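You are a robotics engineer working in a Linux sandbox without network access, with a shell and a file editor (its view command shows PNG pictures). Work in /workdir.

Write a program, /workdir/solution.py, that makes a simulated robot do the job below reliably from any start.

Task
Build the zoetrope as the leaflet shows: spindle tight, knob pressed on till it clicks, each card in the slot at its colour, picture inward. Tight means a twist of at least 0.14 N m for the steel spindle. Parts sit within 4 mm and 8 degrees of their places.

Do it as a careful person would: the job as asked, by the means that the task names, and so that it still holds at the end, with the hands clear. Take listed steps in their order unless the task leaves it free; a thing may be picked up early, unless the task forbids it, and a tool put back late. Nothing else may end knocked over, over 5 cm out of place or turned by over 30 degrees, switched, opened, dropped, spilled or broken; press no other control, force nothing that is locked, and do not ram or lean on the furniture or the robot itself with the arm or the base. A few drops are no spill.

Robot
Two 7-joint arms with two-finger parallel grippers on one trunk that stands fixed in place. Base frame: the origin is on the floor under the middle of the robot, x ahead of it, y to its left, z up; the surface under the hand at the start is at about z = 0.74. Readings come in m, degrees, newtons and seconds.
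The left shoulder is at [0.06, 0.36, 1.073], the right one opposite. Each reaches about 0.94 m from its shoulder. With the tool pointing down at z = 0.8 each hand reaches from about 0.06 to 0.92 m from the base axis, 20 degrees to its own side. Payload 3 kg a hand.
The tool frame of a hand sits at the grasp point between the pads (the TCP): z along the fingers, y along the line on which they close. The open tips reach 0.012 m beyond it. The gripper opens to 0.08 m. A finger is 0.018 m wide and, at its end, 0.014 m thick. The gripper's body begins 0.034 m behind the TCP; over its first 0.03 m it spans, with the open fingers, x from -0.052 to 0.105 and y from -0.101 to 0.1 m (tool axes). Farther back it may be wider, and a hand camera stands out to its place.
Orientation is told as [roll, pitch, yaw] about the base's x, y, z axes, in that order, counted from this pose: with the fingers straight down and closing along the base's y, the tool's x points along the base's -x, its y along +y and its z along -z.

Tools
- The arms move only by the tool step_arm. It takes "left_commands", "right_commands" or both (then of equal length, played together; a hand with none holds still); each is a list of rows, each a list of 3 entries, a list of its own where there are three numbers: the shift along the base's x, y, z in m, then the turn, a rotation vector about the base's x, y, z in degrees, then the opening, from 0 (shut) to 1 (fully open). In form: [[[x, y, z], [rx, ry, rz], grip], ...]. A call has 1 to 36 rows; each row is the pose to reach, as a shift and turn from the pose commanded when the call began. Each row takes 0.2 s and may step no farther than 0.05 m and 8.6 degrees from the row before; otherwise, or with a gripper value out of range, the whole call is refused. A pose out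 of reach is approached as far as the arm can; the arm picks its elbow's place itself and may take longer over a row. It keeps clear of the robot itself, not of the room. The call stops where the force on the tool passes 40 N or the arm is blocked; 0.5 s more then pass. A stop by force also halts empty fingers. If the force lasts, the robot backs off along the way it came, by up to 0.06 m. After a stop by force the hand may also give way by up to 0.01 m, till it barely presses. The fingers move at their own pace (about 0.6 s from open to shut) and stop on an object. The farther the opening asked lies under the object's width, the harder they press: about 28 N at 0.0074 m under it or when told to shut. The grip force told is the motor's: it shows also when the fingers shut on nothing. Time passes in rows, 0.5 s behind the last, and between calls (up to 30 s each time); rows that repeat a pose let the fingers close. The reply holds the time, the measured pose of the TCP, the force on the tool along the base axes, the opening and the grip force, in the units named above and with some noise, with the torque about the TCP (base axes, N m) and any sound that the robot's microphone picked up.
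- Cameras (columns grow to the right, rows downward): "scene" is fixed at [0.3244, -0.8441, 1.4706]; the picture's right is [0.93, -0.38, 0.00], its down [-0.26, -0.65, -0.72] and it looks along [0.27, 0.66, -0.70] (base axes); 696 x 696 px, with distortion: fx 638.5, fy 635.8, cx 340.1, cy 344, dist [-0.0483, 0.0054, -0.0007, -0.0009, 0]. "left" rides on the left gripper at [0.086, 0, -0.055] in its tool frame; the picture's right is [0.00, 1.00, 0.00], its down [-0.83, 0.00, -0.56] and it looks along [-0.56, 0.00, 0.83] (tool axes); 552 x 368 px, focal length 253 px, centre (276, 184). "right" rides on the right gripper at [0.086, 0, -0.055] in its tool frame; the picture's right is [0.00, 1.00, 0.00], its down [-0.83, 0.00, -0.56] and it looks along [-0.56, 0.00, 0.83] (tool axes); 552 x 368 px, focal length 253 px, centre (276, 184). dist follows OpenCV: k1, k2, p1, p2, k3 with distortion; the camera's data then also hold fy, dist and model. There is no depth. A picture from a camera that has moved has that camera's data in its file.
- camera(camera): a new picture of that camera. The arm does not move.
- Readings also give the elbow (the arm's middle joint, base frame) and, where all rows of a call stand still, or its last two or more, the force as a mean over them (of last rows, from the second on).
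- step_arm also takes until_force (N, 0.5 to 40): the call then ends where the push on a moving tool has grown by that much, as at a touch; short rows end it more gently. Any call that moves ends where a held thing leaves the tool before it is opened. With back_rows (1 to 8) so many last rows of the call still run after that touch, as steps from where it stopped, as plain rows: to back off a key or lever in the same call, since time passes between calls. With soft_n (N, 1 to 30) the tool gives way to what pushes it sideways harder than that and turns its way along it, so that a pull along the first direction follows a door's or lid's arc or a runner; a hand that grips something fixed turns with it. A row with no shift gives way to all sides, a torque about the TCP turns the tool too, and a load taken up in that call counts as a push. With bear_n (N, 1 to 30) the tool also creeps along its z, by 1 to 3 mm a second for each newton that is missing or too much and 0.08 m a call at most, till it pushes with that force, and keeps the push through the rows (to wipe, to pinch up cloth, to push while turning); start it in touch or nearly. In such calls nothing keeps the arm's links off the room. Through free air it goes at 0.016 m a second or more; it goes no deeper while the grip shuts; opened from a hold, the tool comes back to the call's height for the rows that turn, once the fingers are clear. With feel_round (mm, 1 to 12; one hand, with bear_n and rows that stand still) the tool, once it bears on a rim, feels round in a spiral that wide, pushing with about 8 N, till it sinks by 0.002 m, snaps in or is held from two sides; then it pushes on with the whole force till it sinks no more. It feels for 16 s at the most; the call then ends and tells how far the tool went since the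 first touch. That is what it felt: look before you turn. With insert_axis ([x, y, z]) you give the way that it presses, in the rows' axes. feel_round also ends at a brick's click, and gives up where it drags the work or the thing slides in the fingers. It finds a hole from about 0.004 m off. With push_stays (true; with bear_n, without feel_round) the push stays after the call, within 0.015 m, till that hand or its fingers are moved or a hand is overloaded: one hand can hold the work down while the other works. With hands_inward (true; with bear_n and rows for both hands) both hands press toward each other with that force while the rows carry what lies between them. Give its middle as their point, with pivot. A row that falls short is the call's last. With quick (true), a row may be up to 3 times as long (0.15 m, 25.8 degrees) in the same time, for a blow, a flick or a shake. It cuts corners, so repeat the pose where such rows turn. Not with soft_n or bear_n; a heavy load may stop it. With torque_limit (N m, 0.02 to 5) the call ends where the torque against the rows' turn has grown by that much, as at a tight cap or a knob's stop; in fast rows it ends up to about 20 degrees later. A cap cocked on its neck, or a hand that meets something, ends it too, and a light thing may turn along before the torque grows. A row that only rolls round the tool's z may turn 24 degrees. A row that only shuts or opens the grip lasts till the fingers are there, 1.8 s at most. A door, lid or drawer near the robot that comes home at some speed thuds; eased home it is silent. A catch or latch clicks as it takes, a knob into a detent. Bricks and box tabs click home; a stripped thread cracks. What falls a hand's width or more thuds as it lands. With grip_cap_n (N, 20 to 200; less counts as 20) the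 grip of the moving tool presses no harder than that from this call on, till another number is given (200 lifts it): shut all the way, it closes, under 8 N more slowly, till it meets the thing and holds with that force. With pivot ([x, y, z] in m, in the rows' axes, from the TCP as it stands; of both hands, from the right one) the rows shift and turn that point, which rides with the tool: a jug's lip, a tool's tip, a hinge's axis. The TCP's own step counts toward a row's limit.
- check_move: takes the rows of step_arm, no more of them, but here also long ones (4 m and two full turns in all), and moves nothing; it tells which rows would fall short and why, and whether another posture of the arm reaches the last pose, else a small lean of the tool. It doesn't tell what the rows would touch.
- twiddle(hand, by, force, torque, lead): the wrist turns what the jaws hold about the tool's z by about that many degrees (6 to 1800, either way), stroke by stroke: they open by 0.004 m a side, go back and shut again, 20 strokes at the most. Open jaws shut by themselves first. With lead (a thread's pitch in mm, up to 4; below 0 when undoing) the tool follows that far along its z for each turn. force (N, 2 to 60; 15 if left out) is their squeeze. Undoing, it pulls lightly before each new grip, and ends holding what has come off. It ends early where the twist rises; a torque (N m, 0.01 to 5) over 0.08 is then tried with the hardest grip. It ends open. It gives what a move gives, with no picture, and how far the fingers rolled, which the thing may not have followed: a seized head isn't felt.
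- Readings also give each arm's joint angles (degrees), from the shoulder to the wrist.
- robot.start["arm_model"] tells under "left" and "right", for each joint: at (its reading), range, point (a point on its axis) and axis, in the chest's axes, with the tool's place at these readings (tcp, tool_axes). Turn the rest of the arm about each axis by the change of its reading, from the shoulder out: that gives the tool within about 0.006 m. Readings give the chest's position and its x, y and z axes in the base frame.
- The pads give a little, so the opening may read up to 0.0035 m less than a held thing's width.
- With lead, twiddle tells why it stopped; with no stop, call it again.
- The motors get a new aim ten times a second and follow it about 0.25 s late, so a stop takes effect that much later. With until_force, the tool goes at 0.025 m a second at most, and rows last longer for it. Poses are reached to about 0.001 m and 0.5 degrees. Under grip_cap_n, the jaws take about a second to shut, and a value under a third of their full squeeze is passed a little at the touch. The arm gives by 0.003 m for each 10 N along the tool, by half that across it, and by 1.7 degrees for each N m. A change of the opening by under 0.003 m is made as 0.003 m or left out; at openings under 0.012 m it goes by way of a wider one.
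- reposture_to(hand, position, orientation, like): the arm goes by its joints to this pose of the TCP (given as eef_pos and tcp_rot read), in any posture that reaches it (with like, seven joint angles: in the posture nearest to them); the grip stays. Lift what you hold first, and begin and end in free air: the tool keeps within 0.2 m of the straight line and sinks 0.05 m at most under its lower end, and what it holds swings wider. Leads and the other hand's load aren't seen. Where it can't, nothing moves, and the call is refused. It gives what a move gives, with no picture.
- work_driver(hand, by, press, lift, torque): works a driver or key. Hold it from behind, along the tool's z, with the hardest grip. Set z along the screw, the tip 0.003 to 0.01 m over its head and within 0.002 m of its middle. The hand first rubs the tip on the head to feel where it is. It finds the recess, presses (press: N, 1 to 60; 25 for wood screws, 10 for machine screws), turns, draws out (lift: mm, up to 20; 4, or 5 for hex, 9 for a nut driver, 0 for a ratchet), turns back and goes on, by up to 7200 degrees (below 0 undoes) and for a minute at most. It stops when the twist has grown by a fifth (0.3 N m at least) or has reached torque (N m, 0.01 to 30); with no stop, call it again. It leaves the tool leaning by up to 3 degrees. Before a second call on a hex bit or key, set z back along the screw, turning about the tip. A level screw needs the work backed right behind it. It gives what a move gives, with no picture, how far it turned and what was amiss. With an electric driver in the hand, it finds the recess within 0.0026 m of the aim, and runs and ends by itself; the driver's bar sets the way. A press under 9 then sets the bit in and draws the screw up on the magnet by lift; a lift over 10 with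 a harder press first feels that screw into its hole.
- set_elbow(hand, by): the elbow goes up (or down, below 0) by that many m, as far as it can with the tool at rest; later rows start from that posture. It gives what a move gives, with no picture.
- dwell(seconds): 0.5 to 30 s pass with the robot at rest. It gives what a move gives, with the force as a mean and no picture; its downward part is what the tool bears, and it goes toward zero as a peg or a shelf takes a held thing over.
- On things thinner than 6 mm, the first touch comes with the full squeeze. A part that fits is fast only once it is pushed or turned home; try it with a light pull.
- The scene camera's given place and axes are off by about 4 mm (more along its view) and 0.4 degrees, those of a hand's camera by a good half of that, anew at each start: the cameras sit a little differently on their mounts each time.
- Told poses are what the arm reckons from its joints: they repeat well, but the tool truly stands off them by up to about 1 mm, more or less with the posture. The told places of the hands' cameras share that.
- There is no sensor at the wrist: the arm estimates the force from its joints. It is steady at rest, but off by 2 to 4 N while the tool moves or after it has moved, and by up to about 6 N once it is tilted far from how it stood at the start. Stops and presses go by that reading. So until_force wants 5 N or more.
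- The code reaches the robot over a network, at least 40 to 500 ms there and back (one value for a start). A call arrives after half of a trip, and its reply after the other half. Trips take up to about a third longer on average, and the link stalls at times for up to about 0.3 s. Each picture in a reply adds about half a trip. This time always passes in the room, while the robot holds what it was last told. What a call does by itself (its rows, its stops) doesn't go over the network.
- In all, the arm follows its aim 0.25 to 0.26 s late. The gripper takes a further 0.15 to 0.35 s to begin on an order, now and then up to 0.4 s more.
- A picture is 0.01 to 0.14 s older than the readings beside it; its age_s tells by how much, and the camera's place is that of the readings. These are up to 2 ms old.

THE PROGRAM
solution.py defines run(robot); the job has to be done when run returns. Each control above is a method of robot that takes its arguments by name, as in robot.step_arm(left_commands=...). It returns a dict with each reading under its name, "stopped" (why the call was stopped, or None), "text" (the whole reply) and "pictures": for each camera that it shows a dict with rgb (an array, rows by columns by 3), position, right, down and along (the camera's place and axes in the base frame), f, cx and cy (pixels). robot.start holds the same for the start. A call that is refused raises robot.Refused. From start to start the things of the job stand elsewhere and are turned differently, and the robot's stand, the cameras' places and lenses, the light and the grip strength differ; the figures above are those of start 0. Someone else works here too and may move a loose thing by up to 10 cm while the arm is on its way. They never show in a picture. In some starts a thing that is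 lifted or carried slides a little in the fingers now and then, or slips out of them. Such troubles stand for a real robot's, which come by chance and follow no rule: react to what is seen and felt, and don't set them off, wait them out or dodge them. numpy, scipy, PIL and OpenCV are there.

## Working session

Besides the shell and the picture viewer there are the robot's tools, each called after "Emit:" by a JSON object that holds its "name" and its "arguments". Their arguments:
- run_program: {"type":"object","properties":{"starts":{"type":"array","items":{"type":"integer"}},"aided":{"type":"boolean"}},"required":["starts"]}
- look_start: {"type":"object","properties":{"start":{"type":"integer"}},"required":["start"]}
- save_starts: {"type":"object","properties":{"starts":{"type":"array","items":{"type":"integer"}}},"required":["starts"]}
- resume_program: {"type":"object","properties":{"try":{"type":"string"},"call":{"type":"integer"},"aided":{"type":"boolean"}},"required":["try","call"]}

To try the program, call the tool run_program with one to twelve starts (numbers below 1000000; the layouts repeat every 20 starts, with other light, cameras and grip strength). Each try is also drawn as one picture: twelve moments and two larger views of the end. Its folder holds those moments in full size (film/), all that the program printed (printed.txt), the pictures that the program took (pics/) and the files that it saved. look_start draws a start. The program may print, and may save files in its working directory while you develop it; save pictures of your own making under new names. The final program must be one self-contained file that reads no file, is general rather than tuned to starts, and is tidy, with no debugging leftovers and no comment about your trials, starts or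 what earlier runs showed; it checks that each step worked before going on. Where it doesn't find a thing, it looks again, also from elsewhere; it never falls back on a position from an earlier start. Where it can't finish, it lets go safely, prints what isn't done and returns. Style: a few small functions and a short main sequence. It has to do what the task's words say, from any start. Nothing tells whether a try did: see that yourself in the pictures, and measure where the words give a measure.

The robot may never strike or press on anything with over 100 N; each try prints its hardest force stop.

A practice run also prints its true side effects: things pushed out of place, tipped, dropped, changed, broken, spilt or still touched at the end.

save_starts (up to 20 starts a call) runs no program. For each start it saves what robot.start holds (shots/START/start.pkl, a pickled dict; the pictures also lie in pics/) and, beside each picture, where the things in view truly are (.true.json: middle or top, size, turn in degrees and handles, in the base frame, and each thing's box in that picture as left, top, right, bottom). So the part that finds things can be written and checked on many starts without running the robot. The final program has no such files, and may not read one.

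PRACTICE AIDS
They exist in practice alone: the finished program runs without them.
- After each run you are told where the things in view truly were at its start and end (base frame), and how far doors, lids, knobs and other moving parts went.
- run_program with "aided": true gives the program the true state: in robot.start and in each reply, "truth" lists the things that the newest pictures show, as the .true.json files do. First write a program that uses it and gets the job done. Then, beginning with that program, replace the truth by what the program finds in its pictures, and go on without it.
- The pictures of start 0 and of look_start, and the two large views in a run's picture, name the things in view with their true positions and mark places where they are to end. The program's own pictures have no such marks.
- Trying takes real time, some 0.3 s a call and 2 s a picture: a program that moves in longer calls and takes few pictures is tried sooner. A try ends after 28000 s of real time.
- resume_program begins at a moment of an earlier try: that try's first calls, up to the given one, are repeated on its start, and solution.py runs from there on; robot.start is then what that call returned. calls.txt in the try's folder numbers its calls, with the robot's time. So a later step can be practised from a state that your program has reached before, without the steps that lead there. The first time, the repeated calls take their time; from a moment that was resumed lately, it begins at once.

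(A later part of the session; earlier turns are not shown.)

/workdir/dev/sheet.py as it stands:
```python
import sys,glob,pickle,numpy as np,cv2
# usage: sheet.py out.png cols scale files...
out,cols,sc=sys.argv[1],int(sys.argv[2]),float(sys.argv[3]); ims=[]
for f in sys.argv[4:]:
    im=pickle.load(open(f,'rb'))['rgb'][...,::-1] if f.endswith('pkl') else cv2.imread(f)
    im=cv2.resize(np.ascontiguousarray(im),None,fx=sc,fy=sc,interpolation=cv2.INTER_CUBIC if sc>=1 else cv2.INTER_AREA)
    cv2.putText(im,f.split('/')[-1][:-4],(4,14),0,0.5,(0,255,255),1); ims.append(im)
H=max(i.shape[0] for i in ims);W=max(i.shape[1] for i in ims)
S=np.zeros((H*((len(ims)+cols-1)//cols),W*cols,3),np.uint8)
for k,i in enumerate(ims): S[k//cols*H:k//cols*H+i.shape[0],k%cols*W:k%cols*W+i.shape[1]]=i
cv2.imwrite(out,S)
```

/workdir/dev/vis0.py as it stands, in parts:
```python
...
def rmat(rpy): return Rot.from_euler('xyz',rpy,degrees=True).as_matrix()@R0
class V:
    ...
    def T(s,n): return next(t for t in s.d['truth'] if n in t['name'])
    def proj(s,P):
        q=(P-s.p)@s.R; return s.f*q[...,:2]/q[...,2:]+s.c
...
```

Emit:
{"name": "run_program", "arguments": {"starts": [1,3,4,5,18], "aided": true}}

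```text
start 1: the program ran to its end; ended at 73 s after 55 calls; force stops 0; side effects: none; picture: runs/018_start1/film.png
truly, at the start (base frame, m): zoetrope foot middle [0.659, -0.01, 0.757], turned -41.0 degrees; brass bearing ring middle [0.525, -0.258, 0.763], turned -75.0 degrees; red zoetrope card middle [0.516, 0.434, 0.788], turned -89.0 degrees; orange zoetrope card middle [0.585, 0.291, 0.788], turned -89.0 degrees; yellow zoetrope card middle [0.715, 0.366, 0.788], turned -89.0 degrees; green zoetrope card middle [0.582, 0.435, 0.788], turned -89.0 degrees; teal zoetrope card middle [0.651, 0.293, 0.788], turned -89.0 degrees; blue zoetrope card middle [0.517, 0.362, 0.788], turned -89.0 degrees; purple zoetrope card middle [0.648, 0.437, 0.788], turned -89.0 degrees; pink zoetrope card middle [0.717, 0.294, 0.788], turned -89.0 degrees; brown zoetrope card middle [0.583, 0.363, 0.788], turned -89.0 degrees; grey zoetrope card middle [0.714, 0.438, 0.788], turned -89.0 degrees; white zoetrope card middle [0.519, 0.29, 0.788], turned -89.0 degrees; black zoetrope card middle [0.649, 0.365, 0.788], turned -89.0 degrees; slotted zoetrope dish middle [0.657, -0.335, 0.773], turned 0.0 degrees; steel spindle middle [0.526, -0.148, 0.751], turned -24.0 degrees
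truly, at the end (base frame, m): zoetrope foot middle [0.55, -0.01, 0.757], turned -1.0 degrees; brass bearing ring middle [0.525, -0.258, 0.763], turned -75.0 degrees; red zoetrope card middle [0.516, 0.434, 0.788], turned -89.0 degrees; orange zoetrope card middle [0.585, 0.291, 0.788], turned -89.0 degrees; green zoetrope card middle [0.582, 0.435, 0.788], turned -89.0 degrees; teal zoetrope card middle [0.651, 0.293, 0.788], turned -89.0 degrees; blue zoetrope card middle [0.517, 0.362, 0.788], turned -89.0 degrees; purple zoetrope card middle [0.648, 0.437, 0.788], turned -89.0 degrees; pink zoetrope card middle [0.717, 0.294, 0.788], turned -89.0 degrees; brown zoetrope card middle [0.583, 0.363, 0.788], turned -89.0 degrees; white zoetrope card middle [0.519, 0.29, 0.788], turned -89.0 degrees; black zoetrope card middle [0.649, 0.365, 0.788], turned -89.0 degrees; slotted zoetrope dish middle [0.657, -0.335, 0.773], turned 0.0 degrees; steel spindle middle [0.526, -0.148, 0.751], turned -24.0 degrees; spindle knob middle [0.535, -0.397, 0.767], turned -87.0 degrees; zoetrope card board middle [0.624, 0.364, 0.749], turned -89.0 degrees
[ 0.659 -0.01   0.757]

start 3: the program ran to its end; ended at 78 s after 55 calls; force stops 0; side effects: none; picture: runs/018_start3/film.png
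truly, at the start (base frame, m): zoetrope foot middle [0.658, -0.058, 0.757], turned -113.0 degrees; brass bearing ring middle [0.527, -0.386, 0.763], turned -100.0 degrees; red zoetrope card middle [0.567, 0.307, 0.788], turned -83.0 degrees; orange zoetrope card middle [0.649, 0.172, 0.788], turned -83.0 degrees; yellow zoetrope card middle [0.772, 0.259, 0.788], turned -83.0 degrees; green zoetrope card middle [0.632, 0.315, 0.788], turned -83.0 degrees; teal zoetrope card middle [0.715, 0.179, 0.788], turned -83.0 degrees; blue zoetrope card middle [0.575, 0.235, 0.788], turned -83.0 degrees; purple zoetrope card middle [0.698, 0.322, 0.788], turned -83.0 degrees; pink zoetrope card middle [0.78, 0.187, 0.788], turned -83.0 degrees; brown zoetrope card middle [0.641, 0.243, 0.788], turned -83.0 degrees; grey zoetrope card middle [0.763, 0.33, 0.788], turned -83.0 degrees; white zoetrope card middle [0.584, 0.164, 0.788], turned -83.0 degrees; black zoetrope card middle [0.706, 0.251, 0.788], turned -83.0 degrees; slotted zoetrope dish middle [0.702, -0.289, 0.773], turned 72.0 degrees; steel spindle middle [0.53, -0.264, 0.761], turned 99.0 degrees
truly, at the end (base frame, m): zoetrope foot middle [0.55, -0.058, 0.757], turned -73.0 degrees; brass bearing ring middle [0.527, -0.386, 0.763], turned -100.0 degrees; red zoetrope card middle [0.567, 0.307, 0.788], turned -83.0 degrees; orange zoetrope card middle [0.649, 0.172, 0.788], turned -83.0 degrees; yellow zoetrope card middle [0.772, 0.259, 0.788], turned -83.0 degrees; green zoetrope card middle [0.632, 0.315, 0.788], turned -83.0 degrees; teal zoetrope card middle [0.715, 0.179, 0.788], turned -83.0 degrees; blue zoetrope card middle [0.575, 0.235, 0.788], turned -83.0 degrees; purple zoetrope card middle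 [0.698, 0.322, 0.788], turned -83.0 degrees; pink zoetrope card middle [0.78, 0.187, 0.788], turned -83.0 degrees; brown zoetrope card middle [0.641, 0.243, 0.788], turned -83.0 degrees; grey zoetrope card middle [0.763, 0.33, 0.788], turned -83.0 degrees; white zoetrope card middle [0.584, 0.164, 0.788], turned -83.0 degrees; black zoetrope card middle [0.706, 0.251, 0.788], turned -83.0 degrees; slotted zoetrope dish middle [0.702, -0.289, 0.773], turned 72.0 degrees; steel spindle middle [0.53, -0.264, 0.761], turned 99.0 degrees
[ 0.658 -0.058  0.757]

start 4: the program ran to its end; ended at 80 s after 55 calls; force stops 0; side effects: none; picture: runs/018_start4/film.png
truly, at the start (base frame, m): zoetrope foot middle [0.651, -0.027, 0.757], turned -175.0 degrees; brass bearing ring middle [0.609, -0.154, 0.752], turned 171.0 degrees; red zoetrope card middle [0.506, 0.355, 0.788], turned -84.0 degrees; orange zoetrope card middle [0.587, 0.219, 0.788], turned -84.0 degrees; yellow zoetrope card middle [0.71, 0.306, 0.788], turned -84.0 degrees; green zoetrope card middle [0.571, 0.362, 0.788], turned -84.0 degrees; teal zoetrope card middle [0.653, 0.227, 0.788], turned -84.0 degrees; blue zoetrope card middle [0.514, 0.283, 0.788], turned -84.0 degrees; purple zoetrope card middle [0.637, 0.37, 0.788], turned -84.0 degrees; pink zoetrope card middle [0.719, 0.234, 0.788], turned -84.0 degrees; brown zoetrope card middle [0.579, 0.291, 0.788], turned -84.0 degrees; grey zoetrope card middle [0.702, 0.377, 0.788], turned -84.0 degrees; white zoetrope card middle [0.522, 0.212, 0.788], turned -84.0 degrees; black zoetrope card middle [0.645, 0.298, 0.788], turned -84.0 degrees; slotted zoetrope dish middle [0.693, -0.303, 0.773], turned -106.0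 degrees; steel spindle middle [0.541, -0.136, 0.758], turned 90.0 degrees
truly, at the end (base frame, m): zoetrope foot middle [0.55, -0.026, 0.757], turned -135.0 degrees; brass bearing ring middle [0.609, -0.154, 0.752], turned 171.0 degrees; red zoetrope card middle [0.506, 0.355, 0.788], turned -84.0 degrees; orange zoetrope card middle [0.587, 0.219, 0.788], turned -84.0 degrees; yellow zoetrope card middle [0.71, 0.306, 0.788], turned -84.0 degrees; green zoetrope card middle [0.571, 0.362, 0.788], turned -84.0 degrees; teal zoetrope card middle [0.653, 0.227, 0.788], turned -84.0 degrees; blue zoetrope card middle [0.514, 0.283, 0.788], turned -84.0 degrees; purple zoetrope card middle [0.637, 0.37, 0.788], turned -84.0 degrees; pink zoetrope card middle [0.719, 0.234, 0.788], turned -84.0 degrees; brown zoetrope card middle [0.579, 0.291, 0.788], turned -84.0 degrees; grey zoetrope card middle [0.702, 0.377, 0.788], turned -84.0 degrees; white zoetrope card middle [0.522, 0.212, 0.788], turned -84.0 degrees; black zoetrope card middle [0.645, 0.298, 0.788], turned -84.0 degrees; slotted zoetrope dish middle [0.693, -0.303, 0.773], turned -106.0 degrees; steel spindle middle [0.541, -0.136, 0.758], turned 90.0 degrees
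[ 0.651 -0.027  0.757]

start 5: the program ran to its end; ended at 77 s after 55 calls; force stops 0; side effects: none; picture: runs/018_start5/film.png
truly, at the start (base frame, m): zoetrope foot middle [0.668, -0.032, 0.757], turned -171.0 degrees; brass bearing ring middle [0.702, -0.328, 0.763], turned 107.0 degrees; red zoetrope card middle [0.523, 0.33, 0.788], turned -94.0 degrees; orange zoetrope card middle [0.58, 0.182, 0.788], turned -94.0 degrees; yellow zoetrope card middle [0.716, 0.246, 0.788], turned -94.0 degrees; green zoetrope card middle [0.589, 0.326, 0.788], turned -94.0 degrees; teal zoetrope card middle [0.646, 0.178, 0.788], turned -94.0 degrees; blue zoetrope card middle [0.519, 0.258, 0.788], turned -94.0 degrees; purple zoetrope card middle [0.655, 0.322, 0.788], turned -94.0 degrees; pink zoetrope card middle [0.712, 0.174, 0.788], turned -94.0 degrees; brown zoetrope card middle [0.585, 0.254, 0.788], turned -94.0 degrees; grey zoetrope card middle [0.721, 0.318, 0.788], turned -94.0 degrees; white zoetrope card middle [0.514, 0.186, 0.788], turned -94.0 degrees; black zoetrope card middle [0.651, 0.25, 0.788], turned -94.0 degrees; slotted zoetrope dish middle [0.626, -0.459, 0.773], turned -110.0 degrees; steel spindle middle [0.55, -0.288, 0.786], turned -119.0 degrees
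truly, at the end (base frame, m): zoetrope foot middle [0.55, -0.032, 0.757], turned -131.0 degrees; brass bearing ring middle [0.702, -0.328, 0.763], turned 107.0 degrees; red zoetrope card middle [0.523, 0.33, 0.788], turned -94.0 degrees; orange zoetrope card middle [0.58, 0.182, 0.788], turned -94.0 degrees; yellow zoetrope card middle [0.716, 0.246, 0.788], turned -94.0 degrees; green zoetrope card middle [0.589, 0.326, 0.788], turned -94.0 degrees; teal zoetrope card middle [0.646, 0.178, 0.788], turned -94.0 degrees; blue zoetrope card middle [0.519, 0.258, 0.788], turned -94.0 degrees; purple zoetrope card middle [0.655, 0.322, 0.788], turned -94.0 degrees; pink zoetrope card middle [0.712, 0.174, 0.788], turned -94.0 degrees; brown zoetrope card middle [0.585, 0.254, 0.788], turned -94.0 degrees; grey zoetrope card middle [0.721, 0.318, 0.788], turned -94.0 degrees; white zoetrope card middle [0.514, 0.186, 0.788], turned -94.0 degrees; black zoetrope card middle [0.651, 0.25, 0.788], turned -94.0 degrees; slotted zoetrope dish middle [0.626, -0.459, 0.773], turned -110.0 degrees; steel spindle middle [0.55, -0.288, 0.786], turned -119.0 degrees
[ 0.668 -0.032  0.757]

start 18: the program ran to its end; ended at 25 s after 20 calls; force stops 0; side effects: none; picture: runs/018_start18/film.png
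truly, at the start (base frame, m): zoetrope foot middle [0.793, -0.007, 0.757], turned -127.0 degrees; brass bearing ring middle [0.63, -0.166, 0.763], turned 93.0 degrees; red zoetrope card middle [0.62, 0.454, 0.788], turned -96.0 degrees; orange zoetrope card middle [0.671, 0.304, 0.788], turned -96.0 degrees; yellow zoetrope card middle [0.81, 0.362, 0.788], turned -96.0 degrees; green zoetrope card middle [0.686, 0.447, 0.788], turned -96.0 degrees; teal zoetrope card middle [0.737, 0.297, 0.788], turned -96.0 degrees; blue zoetrope card middle [0.613, 0.382, 0.788], turned -96.0 degrees; purple zoetrope card middle [0.751, 0.44, 0.788], turned -96.0 degrees; pink zoetrope card middle [0.802, 0.29, 0.788], turned -96.0 degrees; brown zoetrope card middle [0.678, 0.375, 0.788], turned -96.0 degrees; grey zoetrope card middle [0.817, 0.433, 0.788], turned -96.0 degrees; white zoetrope card middle [0.605, 0.31, 0.788], turned -96.0 degrees; black zoetrope card middle [0.744, 0.368, 0.788], turned -96.0 degrees; slotted zoetrope dish middle [0.777, -0.334, 0.773], turned -119.0 degrees; steel spindle middle [0.581, -0.212, 0.786], turned -97.0 degrees
truly, at the end (base frame, m): zoetrope foot middle [0.793, -0.007, 0.757], turned -127.0 degrees; brass bearing ring middle [0.63, -0.166, 0.763], turned 93.0 degrees; red zoetrope card middle [0.62, 0.454, 0.788], turned -96.0 degrees; orange zoetrope card middle [0.671, 0.304, 0.788], turned -96.0 degrees; yellow zoetrope card middle [0.81, 0.362, 0.788], turned -96.0 degrees; green zoetrope card middle [0.686, 0.447, 0.788], turned -96.0 degrees; teal zoetrope card middle [0.737, 0.297, 0.788], turned -96.0 degrees; blue zoetrope card middle [0.613, 0.382, 0.788], turned -96.0 degrees; purple zoetrope card middle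 [0.751, 0.44, 0.788], turned -96.0 degrees; pink zoetrope card middle [0.802, 0.29, 0.788], turned -96.0 degrees; brown zoetrope card middle [0.678, 0.375, 0.788], turned -96.0 degrees; grey zoetrope card middle [0.817, 0.433, 0.788], turned -96.0 degrees; white zoetrope card middle [0.605, 0.31, 0.788], turned -96.0 degrees; black zoetrope card middle [0.744, 0.368, 0.788], turned -96.0 degrees; slotted zoetrope dish middle [0.777, -0.334, 0.773], turned -119.0 degrees; steel spindle middle [0.581, -0.212, 0.786], turned -97.0 degrees
[ 0.793 -0.007  0.757]
```

```bash
cd /workdir; ls runs | tail -6; cat runs/*_start18/log.txt | cut -c1-400; cat runs/*_start1/log.txt | cut -c1-250
```

```text
017_start19
018_start1
018_start18
018_start3
018_start4
018_start5
0.74 every row is in reach
0.76 every row is in reach
0.78 every row is in reach
0.8 right hand would fall short: row 1 (row 1: the arm is stretched; short by 0.02 m and 0.0 degrees; no clear posture reaches the last pose from here; it does with the tool turned by [21.0, -21.0, 0.0] degrees about the base axes)
0.82 right hand would fall short: row 1 (row 1: the arm is stretched; short by 0.041 m and 0.0 degrees; no clear posture reaches the last pose from here)
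grip t 25.3 [ 0.6592 -0.0106  0.7756] err [ 0.2 -0.6 -0.4] [-0.1  0.1 -0.2] F [-1.8 -0.6  3.1] w 0.0407 [('zoetrope', [0.659, -0.01, 0.757], -41.0, 0)] []
held t 28.7 [ 0.55   -0.0104  0.7905] err [ 0.  -0.4  0.5] [ 0.2  0.2 -0. ] F [-1.3  0.3 -4.9] w 0.0407 [('zoetrope', [0.55, -0.01, 0.772], -1.0, 0)] []
put t 31.8 [ 0.5501 -0.01    0.7763] err [0.4 0.4 0.4] [ 0.1  0.1 -0.2] F [-0.7 -0.2  2.7] w 0.0697 [('zoetrope', [0.55, -0.01, 0.757], -1.0, 0)] []
cal t 34.8 [ 0.5501 -0.0999  0.9012] err [0.1 0.1 1.2] [-0.2  0.2 -0.2] F [-1.5  0.9  0.7] w 0.0796 [('zoetrope', [0.55, -0.01, 0.757], -1.0, 0)] []
cal t 36.7 [0.5499 0.0809 0.9003] err [-0.1  0.9  0.3] [-0.4  0.3 -0.1] F [-1.1  1.6 -0.4] w 0.0796 [('zoetrope', [0.55, -0.01, 0.757], -1.0, 0)] []
cal t 38.3 [ 0.5502 -0.0098  0.8204] err [0.2 0.2 0.4] [-0.2  0.3  0. ] F [-1.   0.8  1. ] w 0.0796 [('zoetrope', [0.55, -0.01, 0.757], -1.0, 0)] []
cal t 41.6 [ 0.55   -0.009   0.8601] err [0.  1.  0.1] [-0.1 -0.1  0.1] F [-0.1  1.5 -1. ] w 0.0796 [('zoetrope', [0.55, -0.01, 0.757], -1.0, 0)] []
cal t 45.0 [ 0.5502 -0.0094  0.8198] err [ 0.2  0.6 -0.2] [-0.  -0.1  0. ] F [-1.6  1.8  2.6] w 0.0796 [('zoetrope', [0.55, -0.01, 0.757], -1.0, 0)] []
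cal t 46.5 [ 0.5504 -0.0098  0.9197] err [ 0.4  0.2 -0.3] [-0.  -0.1 -0.2] F [-1.6  0.3  0. ] w 0.0796 [('zoetrope', [0.55, -0.01, 0.757], -1.0, 0)] []
cal t 55.4 [0.5506 0.0798 0.8996] err [ 0.6 -0.2 -0.4] [0.1 0.2 0.2] F [-1.5 -2.6  1.4] w 0.0801 [('zoetrope', [0.55, -0.01, 0.757], -1.0, 0)] []
cal t 57.3 [ 0.5508 -0.1     0.8999] err [ 0.8 -0.  -0.1] [0.1 0.2 0.2] F [-2.6 -0.4 -0.7] w 0.0801 [('zoetrope', [0.55, -0.01, 0.757], -1.0, 0)] []
cal t 58.9 [ 0.5508 -0.0101  0.8204] err [ 0.8 -0.1  0.4] [-0.1  0.1  0.2] F [ 0.2 -2.8  1.6] w 0.0801 [('zoetrope', [0.55, -0.01, 0.757], -1.0, 0)] []
cal t 62.2 [ 0.5504 -0.0099  0.8598] err [ 0.4  0.1 -0.2] [ 0.2 -0.2 -0.1] F [-1.  -3.4  0. ] w 0.0801 [('zoetrope', [0.55, -0.01, 0.757], -1.0, 0)] []
cal t 65.6 [ 0.5508 -0.0098  0.8203] err [0.8 0.2 0.3] [-0.1 -0.1  0.2] F [-0.2 -1.6 -0.4] w 0.0801 [('zoetrope', [0.55, -0.01, 0.757], -1.0, 0)] []
cal t 67.1 [ 0.551  -0.01    0.9199] err [ 1.   0.  -0.1] [-0.1 -0.2  0.1] F [-1.4 -2.3 -0.2] w 0.0801 [('zoetrope', [0.55, -0.01, 0.757], -1.0, 0)] []
```

```bash
cd /workdir; python3 dev/sheet.py v/a.png 4 0.85 $(for s in 1 3 4 5 18; do ls runs/018_start$s/p00[2345]*.pkl; done)
```

```text
(no output)
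```

View /workdir/v/a.png

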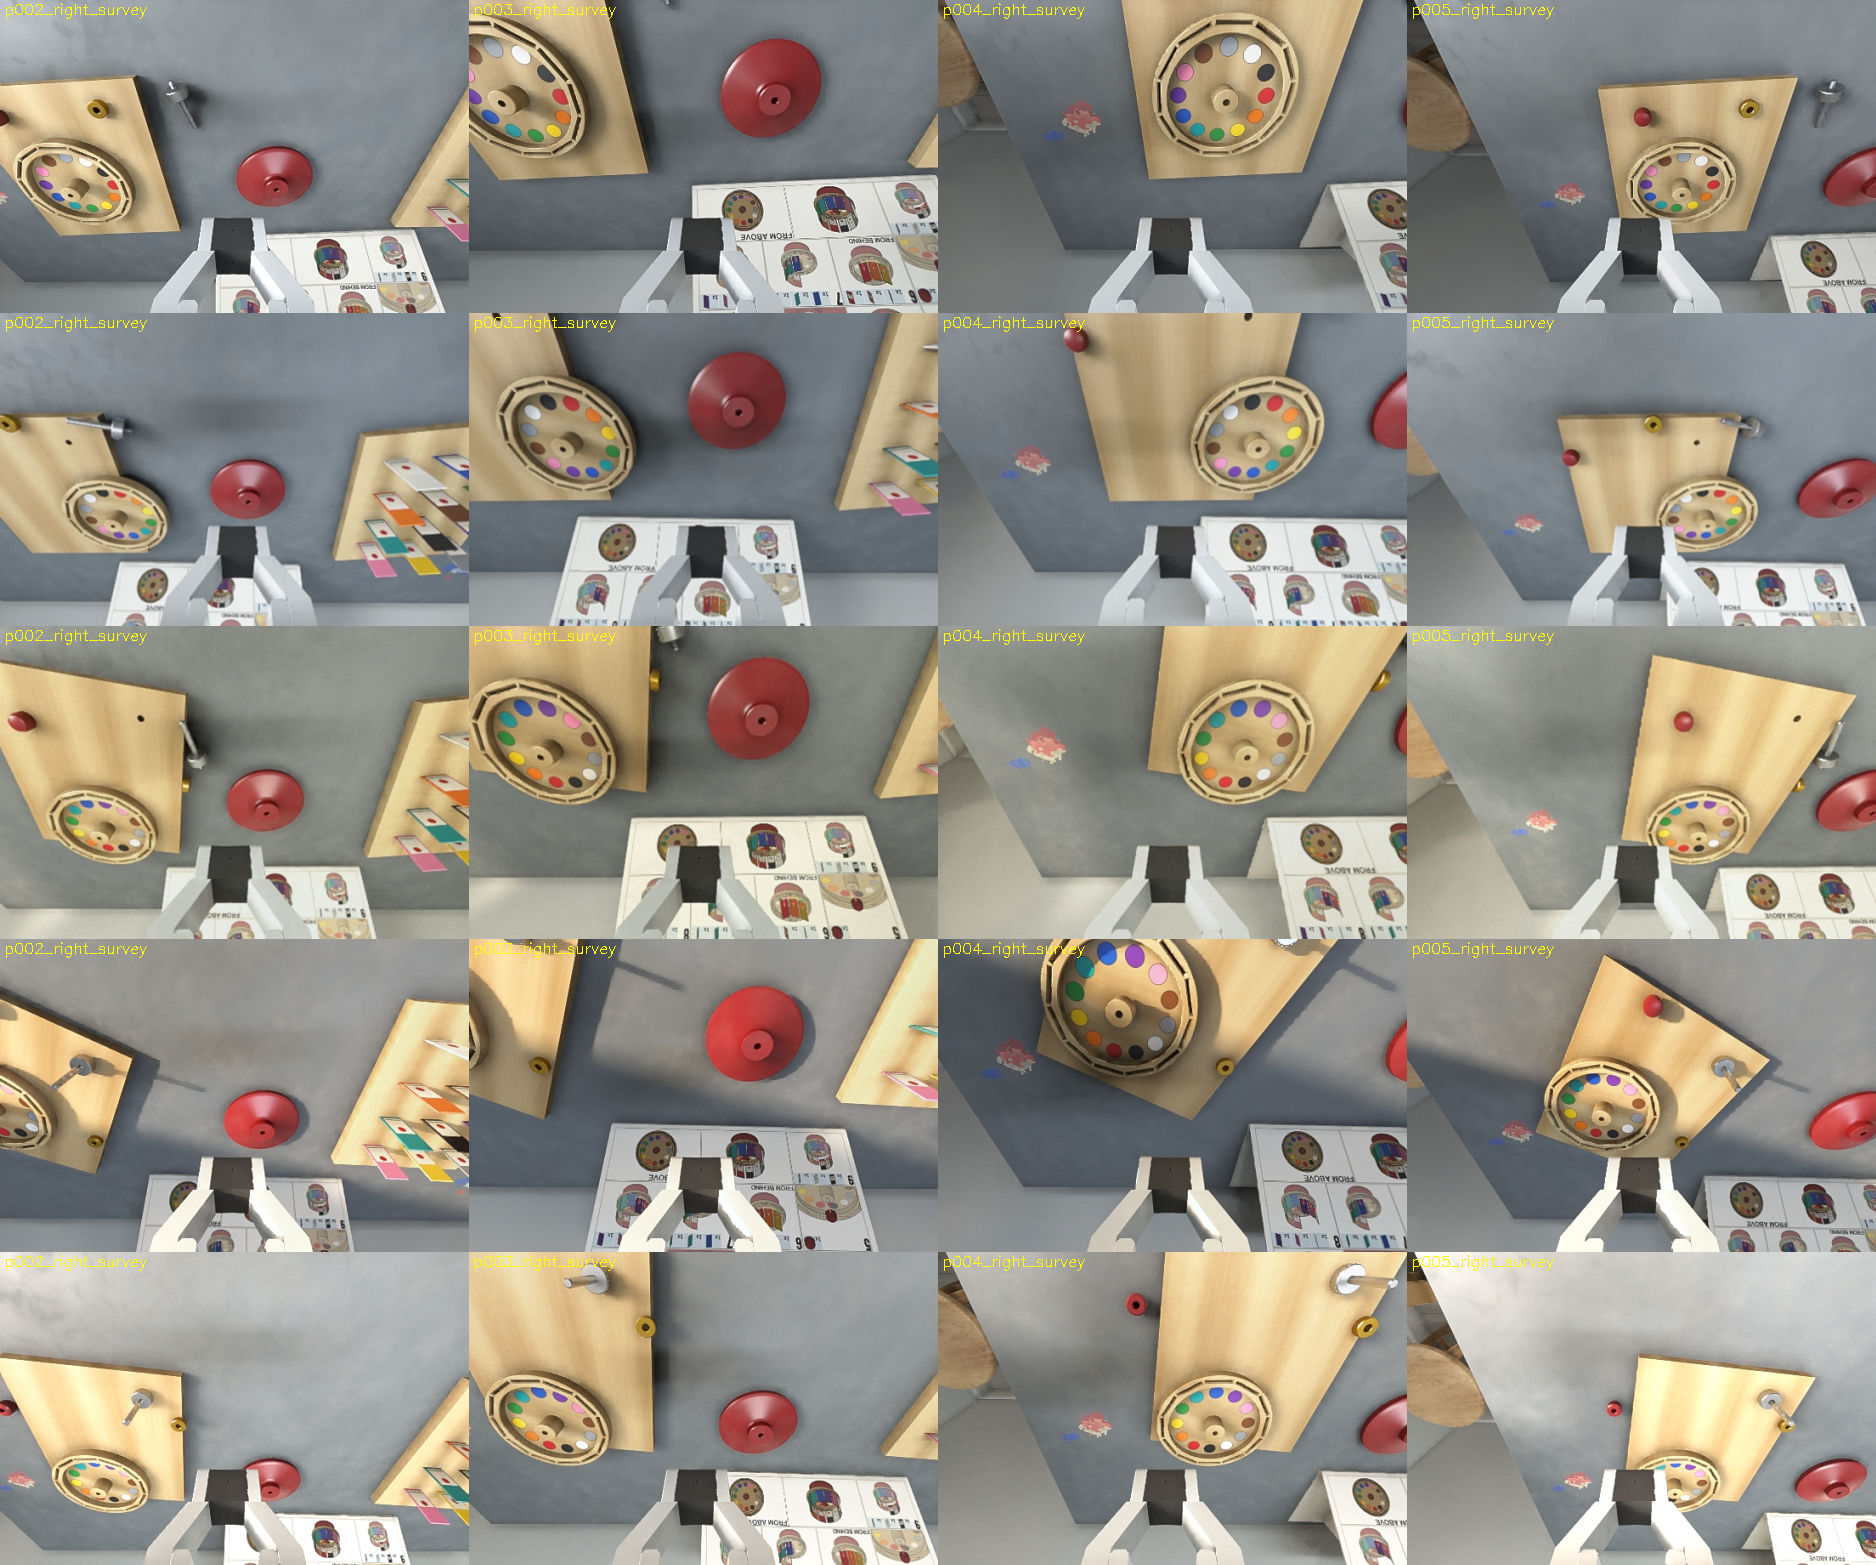

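```bash
cd /workdir
python3 - <<'EOF'
import sys; sys.path.insert(0,'dev')
from vis0 import *
for s in(1,3,5):
  for f in sorted(glob.glob(f'runs/018_start{s}/p*_cal.pkl')):
    v=V(f); h=v.d['cam']; r=v.d['read']; R=rmat(r[h+'_tcp_rot']); t=np.array(r[h+'_eef_pos'])
    print(s,h,r[h+'_tcp_rot'],(R.T@(v.p-t)*1000).round(1),((v.p-t-R@[.0856,0,-.0546])*1000).round(1),Rot.from_matrix((R.T@v.R)@np.array([[0,1,0],[-.8272,0,-.5619],[-.5619,0,.8272]])).as_rotvec(degrees=True).round(2),v.f,v.d['cx'],v.d['cy'])
print(v.d['position'],v.d['right'])
EOF
```

```text
1 right [-0.2, 0.2, -0.2] [ 85.8   0.2 -54.3] [-0.2  0.2 -0.3] [-0.04  0.03 -0.06] 253.3 276.0 184.0
1 right [-0.4, 0.3, -0.1] [ 85.9  -0.2 -54.6] [-0.3 -0.2 -0. ] [-0.1  -0.01 -0.07] 253.3 276.0 184.0
1 right [-0.2, 0.3, 0.0] [ 85.9   0.1 -54.8] [-0.3  0.1  0.2] [-0.03 -0.04  0.  ] 253.3 276.0 184.0
1 right [-0.1, 0.1, 90.1] [ 85.9  -0.  -54.6] [ 0.  -0.3 -0. ] [-0.06 -0.03 -0.01] 253.3 276.0 184.0
1 right [0.0, 0.1, 180.0] [ 85.4  -0.  -54.8] [-0.2  0.   0.2] [ 0.   -0.06  0.01] 253.3 276.0 184.0
1 right [0.0, 0.1, 179.8] [ 85.1   0.  -55. ] [-0.5 -0.   0.4] [ 0.01 -0.03 -0.08] 253.3 276.0 184.0
1 left [0.1, 0.2, 0.2] [ 86.8   1.  -54.7] [-1.2  1.   0.1] [ 0.04 -0.06  0.01] 253.3 276.0 184.0
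1 left [0.1, 0.2, 0.2] [ 86.7   0.5 -54.8] [-1.1  0.5  0.2] [ 0.01 -0.03 -0.01] 253.3 276.0 184.0
1 left [-0.1, 0.1, 0.2] [ 86.5   0.4 -54.7] [-0.9  0.4  0.2] [-0.09  0.02 -0.03] 253.3 276.0 184.0
1 left [0.2, 0.2, -90.1] [ 85.9  -1.  -54.6] [-1.   0.3  0. ] [ 0.09  0.01 -0.04] 253.3 276.0 184.0
1 left [0.1, 0.1, -179.8] [ 84.7  -0.3 -55.1] [-0.9  0.3  0.5] [ 0.03 -0.03  0.17] 253.3 276.0 184.0
1 left [0.1, 0.2, -179.9] [ 84.7  -0.2 -54.8] [-0.9  0.2  0.2] [ 0.02 -0.1   0.02] 253.3 276.0 184.0
3 right [0.3, 0.0, 0.0] [ 85.5   0.1 -54.5] [ 0.1  0.1 -0.1] [ 0.07 -0.16 -0.1 ] 253.3 276.0 184.0
3 right [-0.1, 0.1, 0.1] [ 85.6  -0.1 -54.6] [ 0.  -0.1 -0. ] [-0.14 -0.17  0.02] 253.3 276.0 184.0
3 right [0.1, 0.0, 0.1] [ 85.4   0.5 -54.4] [ 0.2  0.5 -0.2] [ 0.01 -0.08  0.04] 253.3 276.0 184.0
3 right [-0.2, 0.2, 90.0] [ 85.4   0.1 -54.3] [-0.1  0.2 -0.3] [ 0.04 -0.09  0.12] 253.3 276.0 184.0
3 right [-0.1, 0.3, 179.9] [ 85.8  -0.2 -54.5] [ 0.2  0.2 -0.1] [-0.02  0.   -0.11] 253.3 276.0 184.0
3 right [-0.1, 0.2, 180.0] [ 85.5  -0.4 -54.6] [-0.1  0.4  0. ] [-0.02  0.1   0.06] 253.3 276.0 184.0
3 left [0.0, 0.0, 0.0] [ 84.7   0.8 -54.7] [0.9 0.8 0.1] [ 0.09 -0.12  0.03] 253.3 276.0 184.0
3 left [0.0, 0.0, 0.0] [ 85.3   0.7 -54.6] [ 0.3  0.7 -0. ] [ 0.07 -0.12  0.03] 253.3 276.0 184.0
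3 left [-0.2, -0.1, 0.0] [ 84.1   1.2 -54.8] [1.5 1.2 0.1] [-0.09 -0.07 -0.02] 253.3 276.0 184.0
3 left [0.1, -0.2, -90.1] [ 86.3   0.9 -54.4] [ 0.9  0.7 -0.2] [-0.11 -0.02 -0.06] 253.3 276.0 184.0
3 left [0.1, 0.0, -179.9] [ 87.   -1.5 -54.3] [ 1.4  1.5 -0.3] [ 0.08  0.01 -0.1 ] 253.3 276.0 184.0
3 left [0.1, 0.0, -179.7] [ 86.6  -1.1 -54.5] [ 1.   1.1 -0.1] [ 0.08 -0.    0.04] 253.3 276.0 184.0
5 right [0.0, -0.2, 0.0] [ 85.4   0.1 -54.6] [ 0.2  0.1 -0. ] [-0.16 -0.05 -0.06] 253.3 276.0 184.0
5 right [-0.2, -0.1, 0.2] [ 85.6   0.3 -54.5] [-0.   0.3 -0.2] [-0.28 -0.11  0.02] 253.3 276.0 184.0
5 right [0.0, -0.1, 0.2] [ 85.5  -0.1 -55. ] [ 0.1 -0.1  0.4] [-0.17 -0.11  0.04] 253.3 276.0 184.0
5 right [-0.1, 0.0, 90.2] [ 85.7   0.6 -54.4] [-0.6 -0.1 -0.2] [ 0.08 -0.21  0.07] 253.3 276.0 184.0
5 right [0.0, -0.3, -179.7] [ 85.5   0.  -54.8] [-0.1 -0.   0.2] [0.19 0.06 0.11] 253.3 276.0 184.0
5 right [0.0, -0.2, -179.9] [ 85.6  -0.1 -54.4] [ 0.   0.1 -0.2] [ 0.18 -0.04 -0.  ] 253.3 276.0 184.0
5 left [0.2, 0.1, 0.2] [ 84.9   0.9 -54.1] [ 0.7  0.9 -0.4] [-0.14 -0.1   0.  ] 253.3 276.0 184.0
5 left [0.3, 0.1, 0.2] [ 84.6   0.8 -54.6] [1.  0.8 0.1] [-0.03 -0.13 -0.01] 253.3 276.0 184.0
5 left [0.0, 0.0, 0.2] [ 84.1   1.  -55.1] [1.5 1.  0.5] [-0.26 -0.06 -0.02] 253.3 276.0 184.0
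5 left [0.3, 0.0, -90.0] [ 86.5   1.4 -54.5] [ 1.4  0.9 -0.1] [-0.04  0.12 -0.04] 253.3 276.0 184.0
5 left [-0.1, 0.1, 179.9] [ 86.6  -1.  -54.5] [ 1.  1. -0.] [ 0.17 -0.01 -0.05] 253.3 276.0 184.0
5 left [-0.1, 0.1, -180.0] [ 87.   -0.1 -55.1] [1.4 0.1 0.6] [ 0.17  0.   -0.04] 253.3 276.0 184.0
[ 0.6368 -0.0316  0.9748] [ 0.0008 -1.     -0.0047]
```

```bash
cd /workdir
cat > dev/prof.py <<'EOF'
import sys; sys.path.insert(0,'dev')
from vis0 import *
def side(f,P,axis,half=0.02,res=0.00008,mount=None):
    v=V(f); P=np.array(P); axis=np.array(axis,float); d=v.p-P; e=np.cross(axis,d); e/=np.linalg.norm(e)
    uv=v.proj(P); r=int(half*v.f/np.linalg.norm(d)*1.1)
    im=cv2.getRectSubPix(v.rgb,(2*r,2*r),tuple(map(float,uv))); return cv2.resize(im,(440,440),interpolation=cv2.INTER_CUBIC)
L=[('016_start19/p001_right_knobheld',[.661,-.416,.749]),('016_start19/p006_left_giver',[.5,.01,1]),('016_start19/p012_left_knobheld',None),('016_start19/p011_right_taker',[.5,.011,1]),('014_start19/p012_right_knob',[.662,-.416,.749]),('014_start19/p015_right_knob',[.662,-.416,.749]),('014_start19/p002_right_ring',[.582,-.318,.763]),('014_start19/p004_right_ringheld',[.581,-.319,.872]),('017_start19/p010_left_in',[.585,.007,.838]),('012_start19/p000_right_collar',[.585,.007,.785]),('014_start19/p006_right_ringover',[.585,.007,.785]),('018_start1/p011_right_cal',[.55,-.01,.77])]
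ims=[]
for f,P in L:
    f='runs/'+f+'.pkl'
    if P is None:
        r=V(f).d['read']; P=np.array(r['left_eef_pos'])+rmat(r['left_tcp_rot'])[:,2]*.009
    ims.append(side(f,P,[0,0,1],half=0.03 if 'cal' in f or 'collar' in f or 'ringover' in f else 0.02))
S=np.vstack([np.hstack(ims[i:i+4]) for i in(0,4,8)]); cv2.imwrite('v/a.png',np.clip(S,0,255)[...,::-1].astype(np.uint8))
EOF
python3 dev/prof.py
```

```text
(no output)
```

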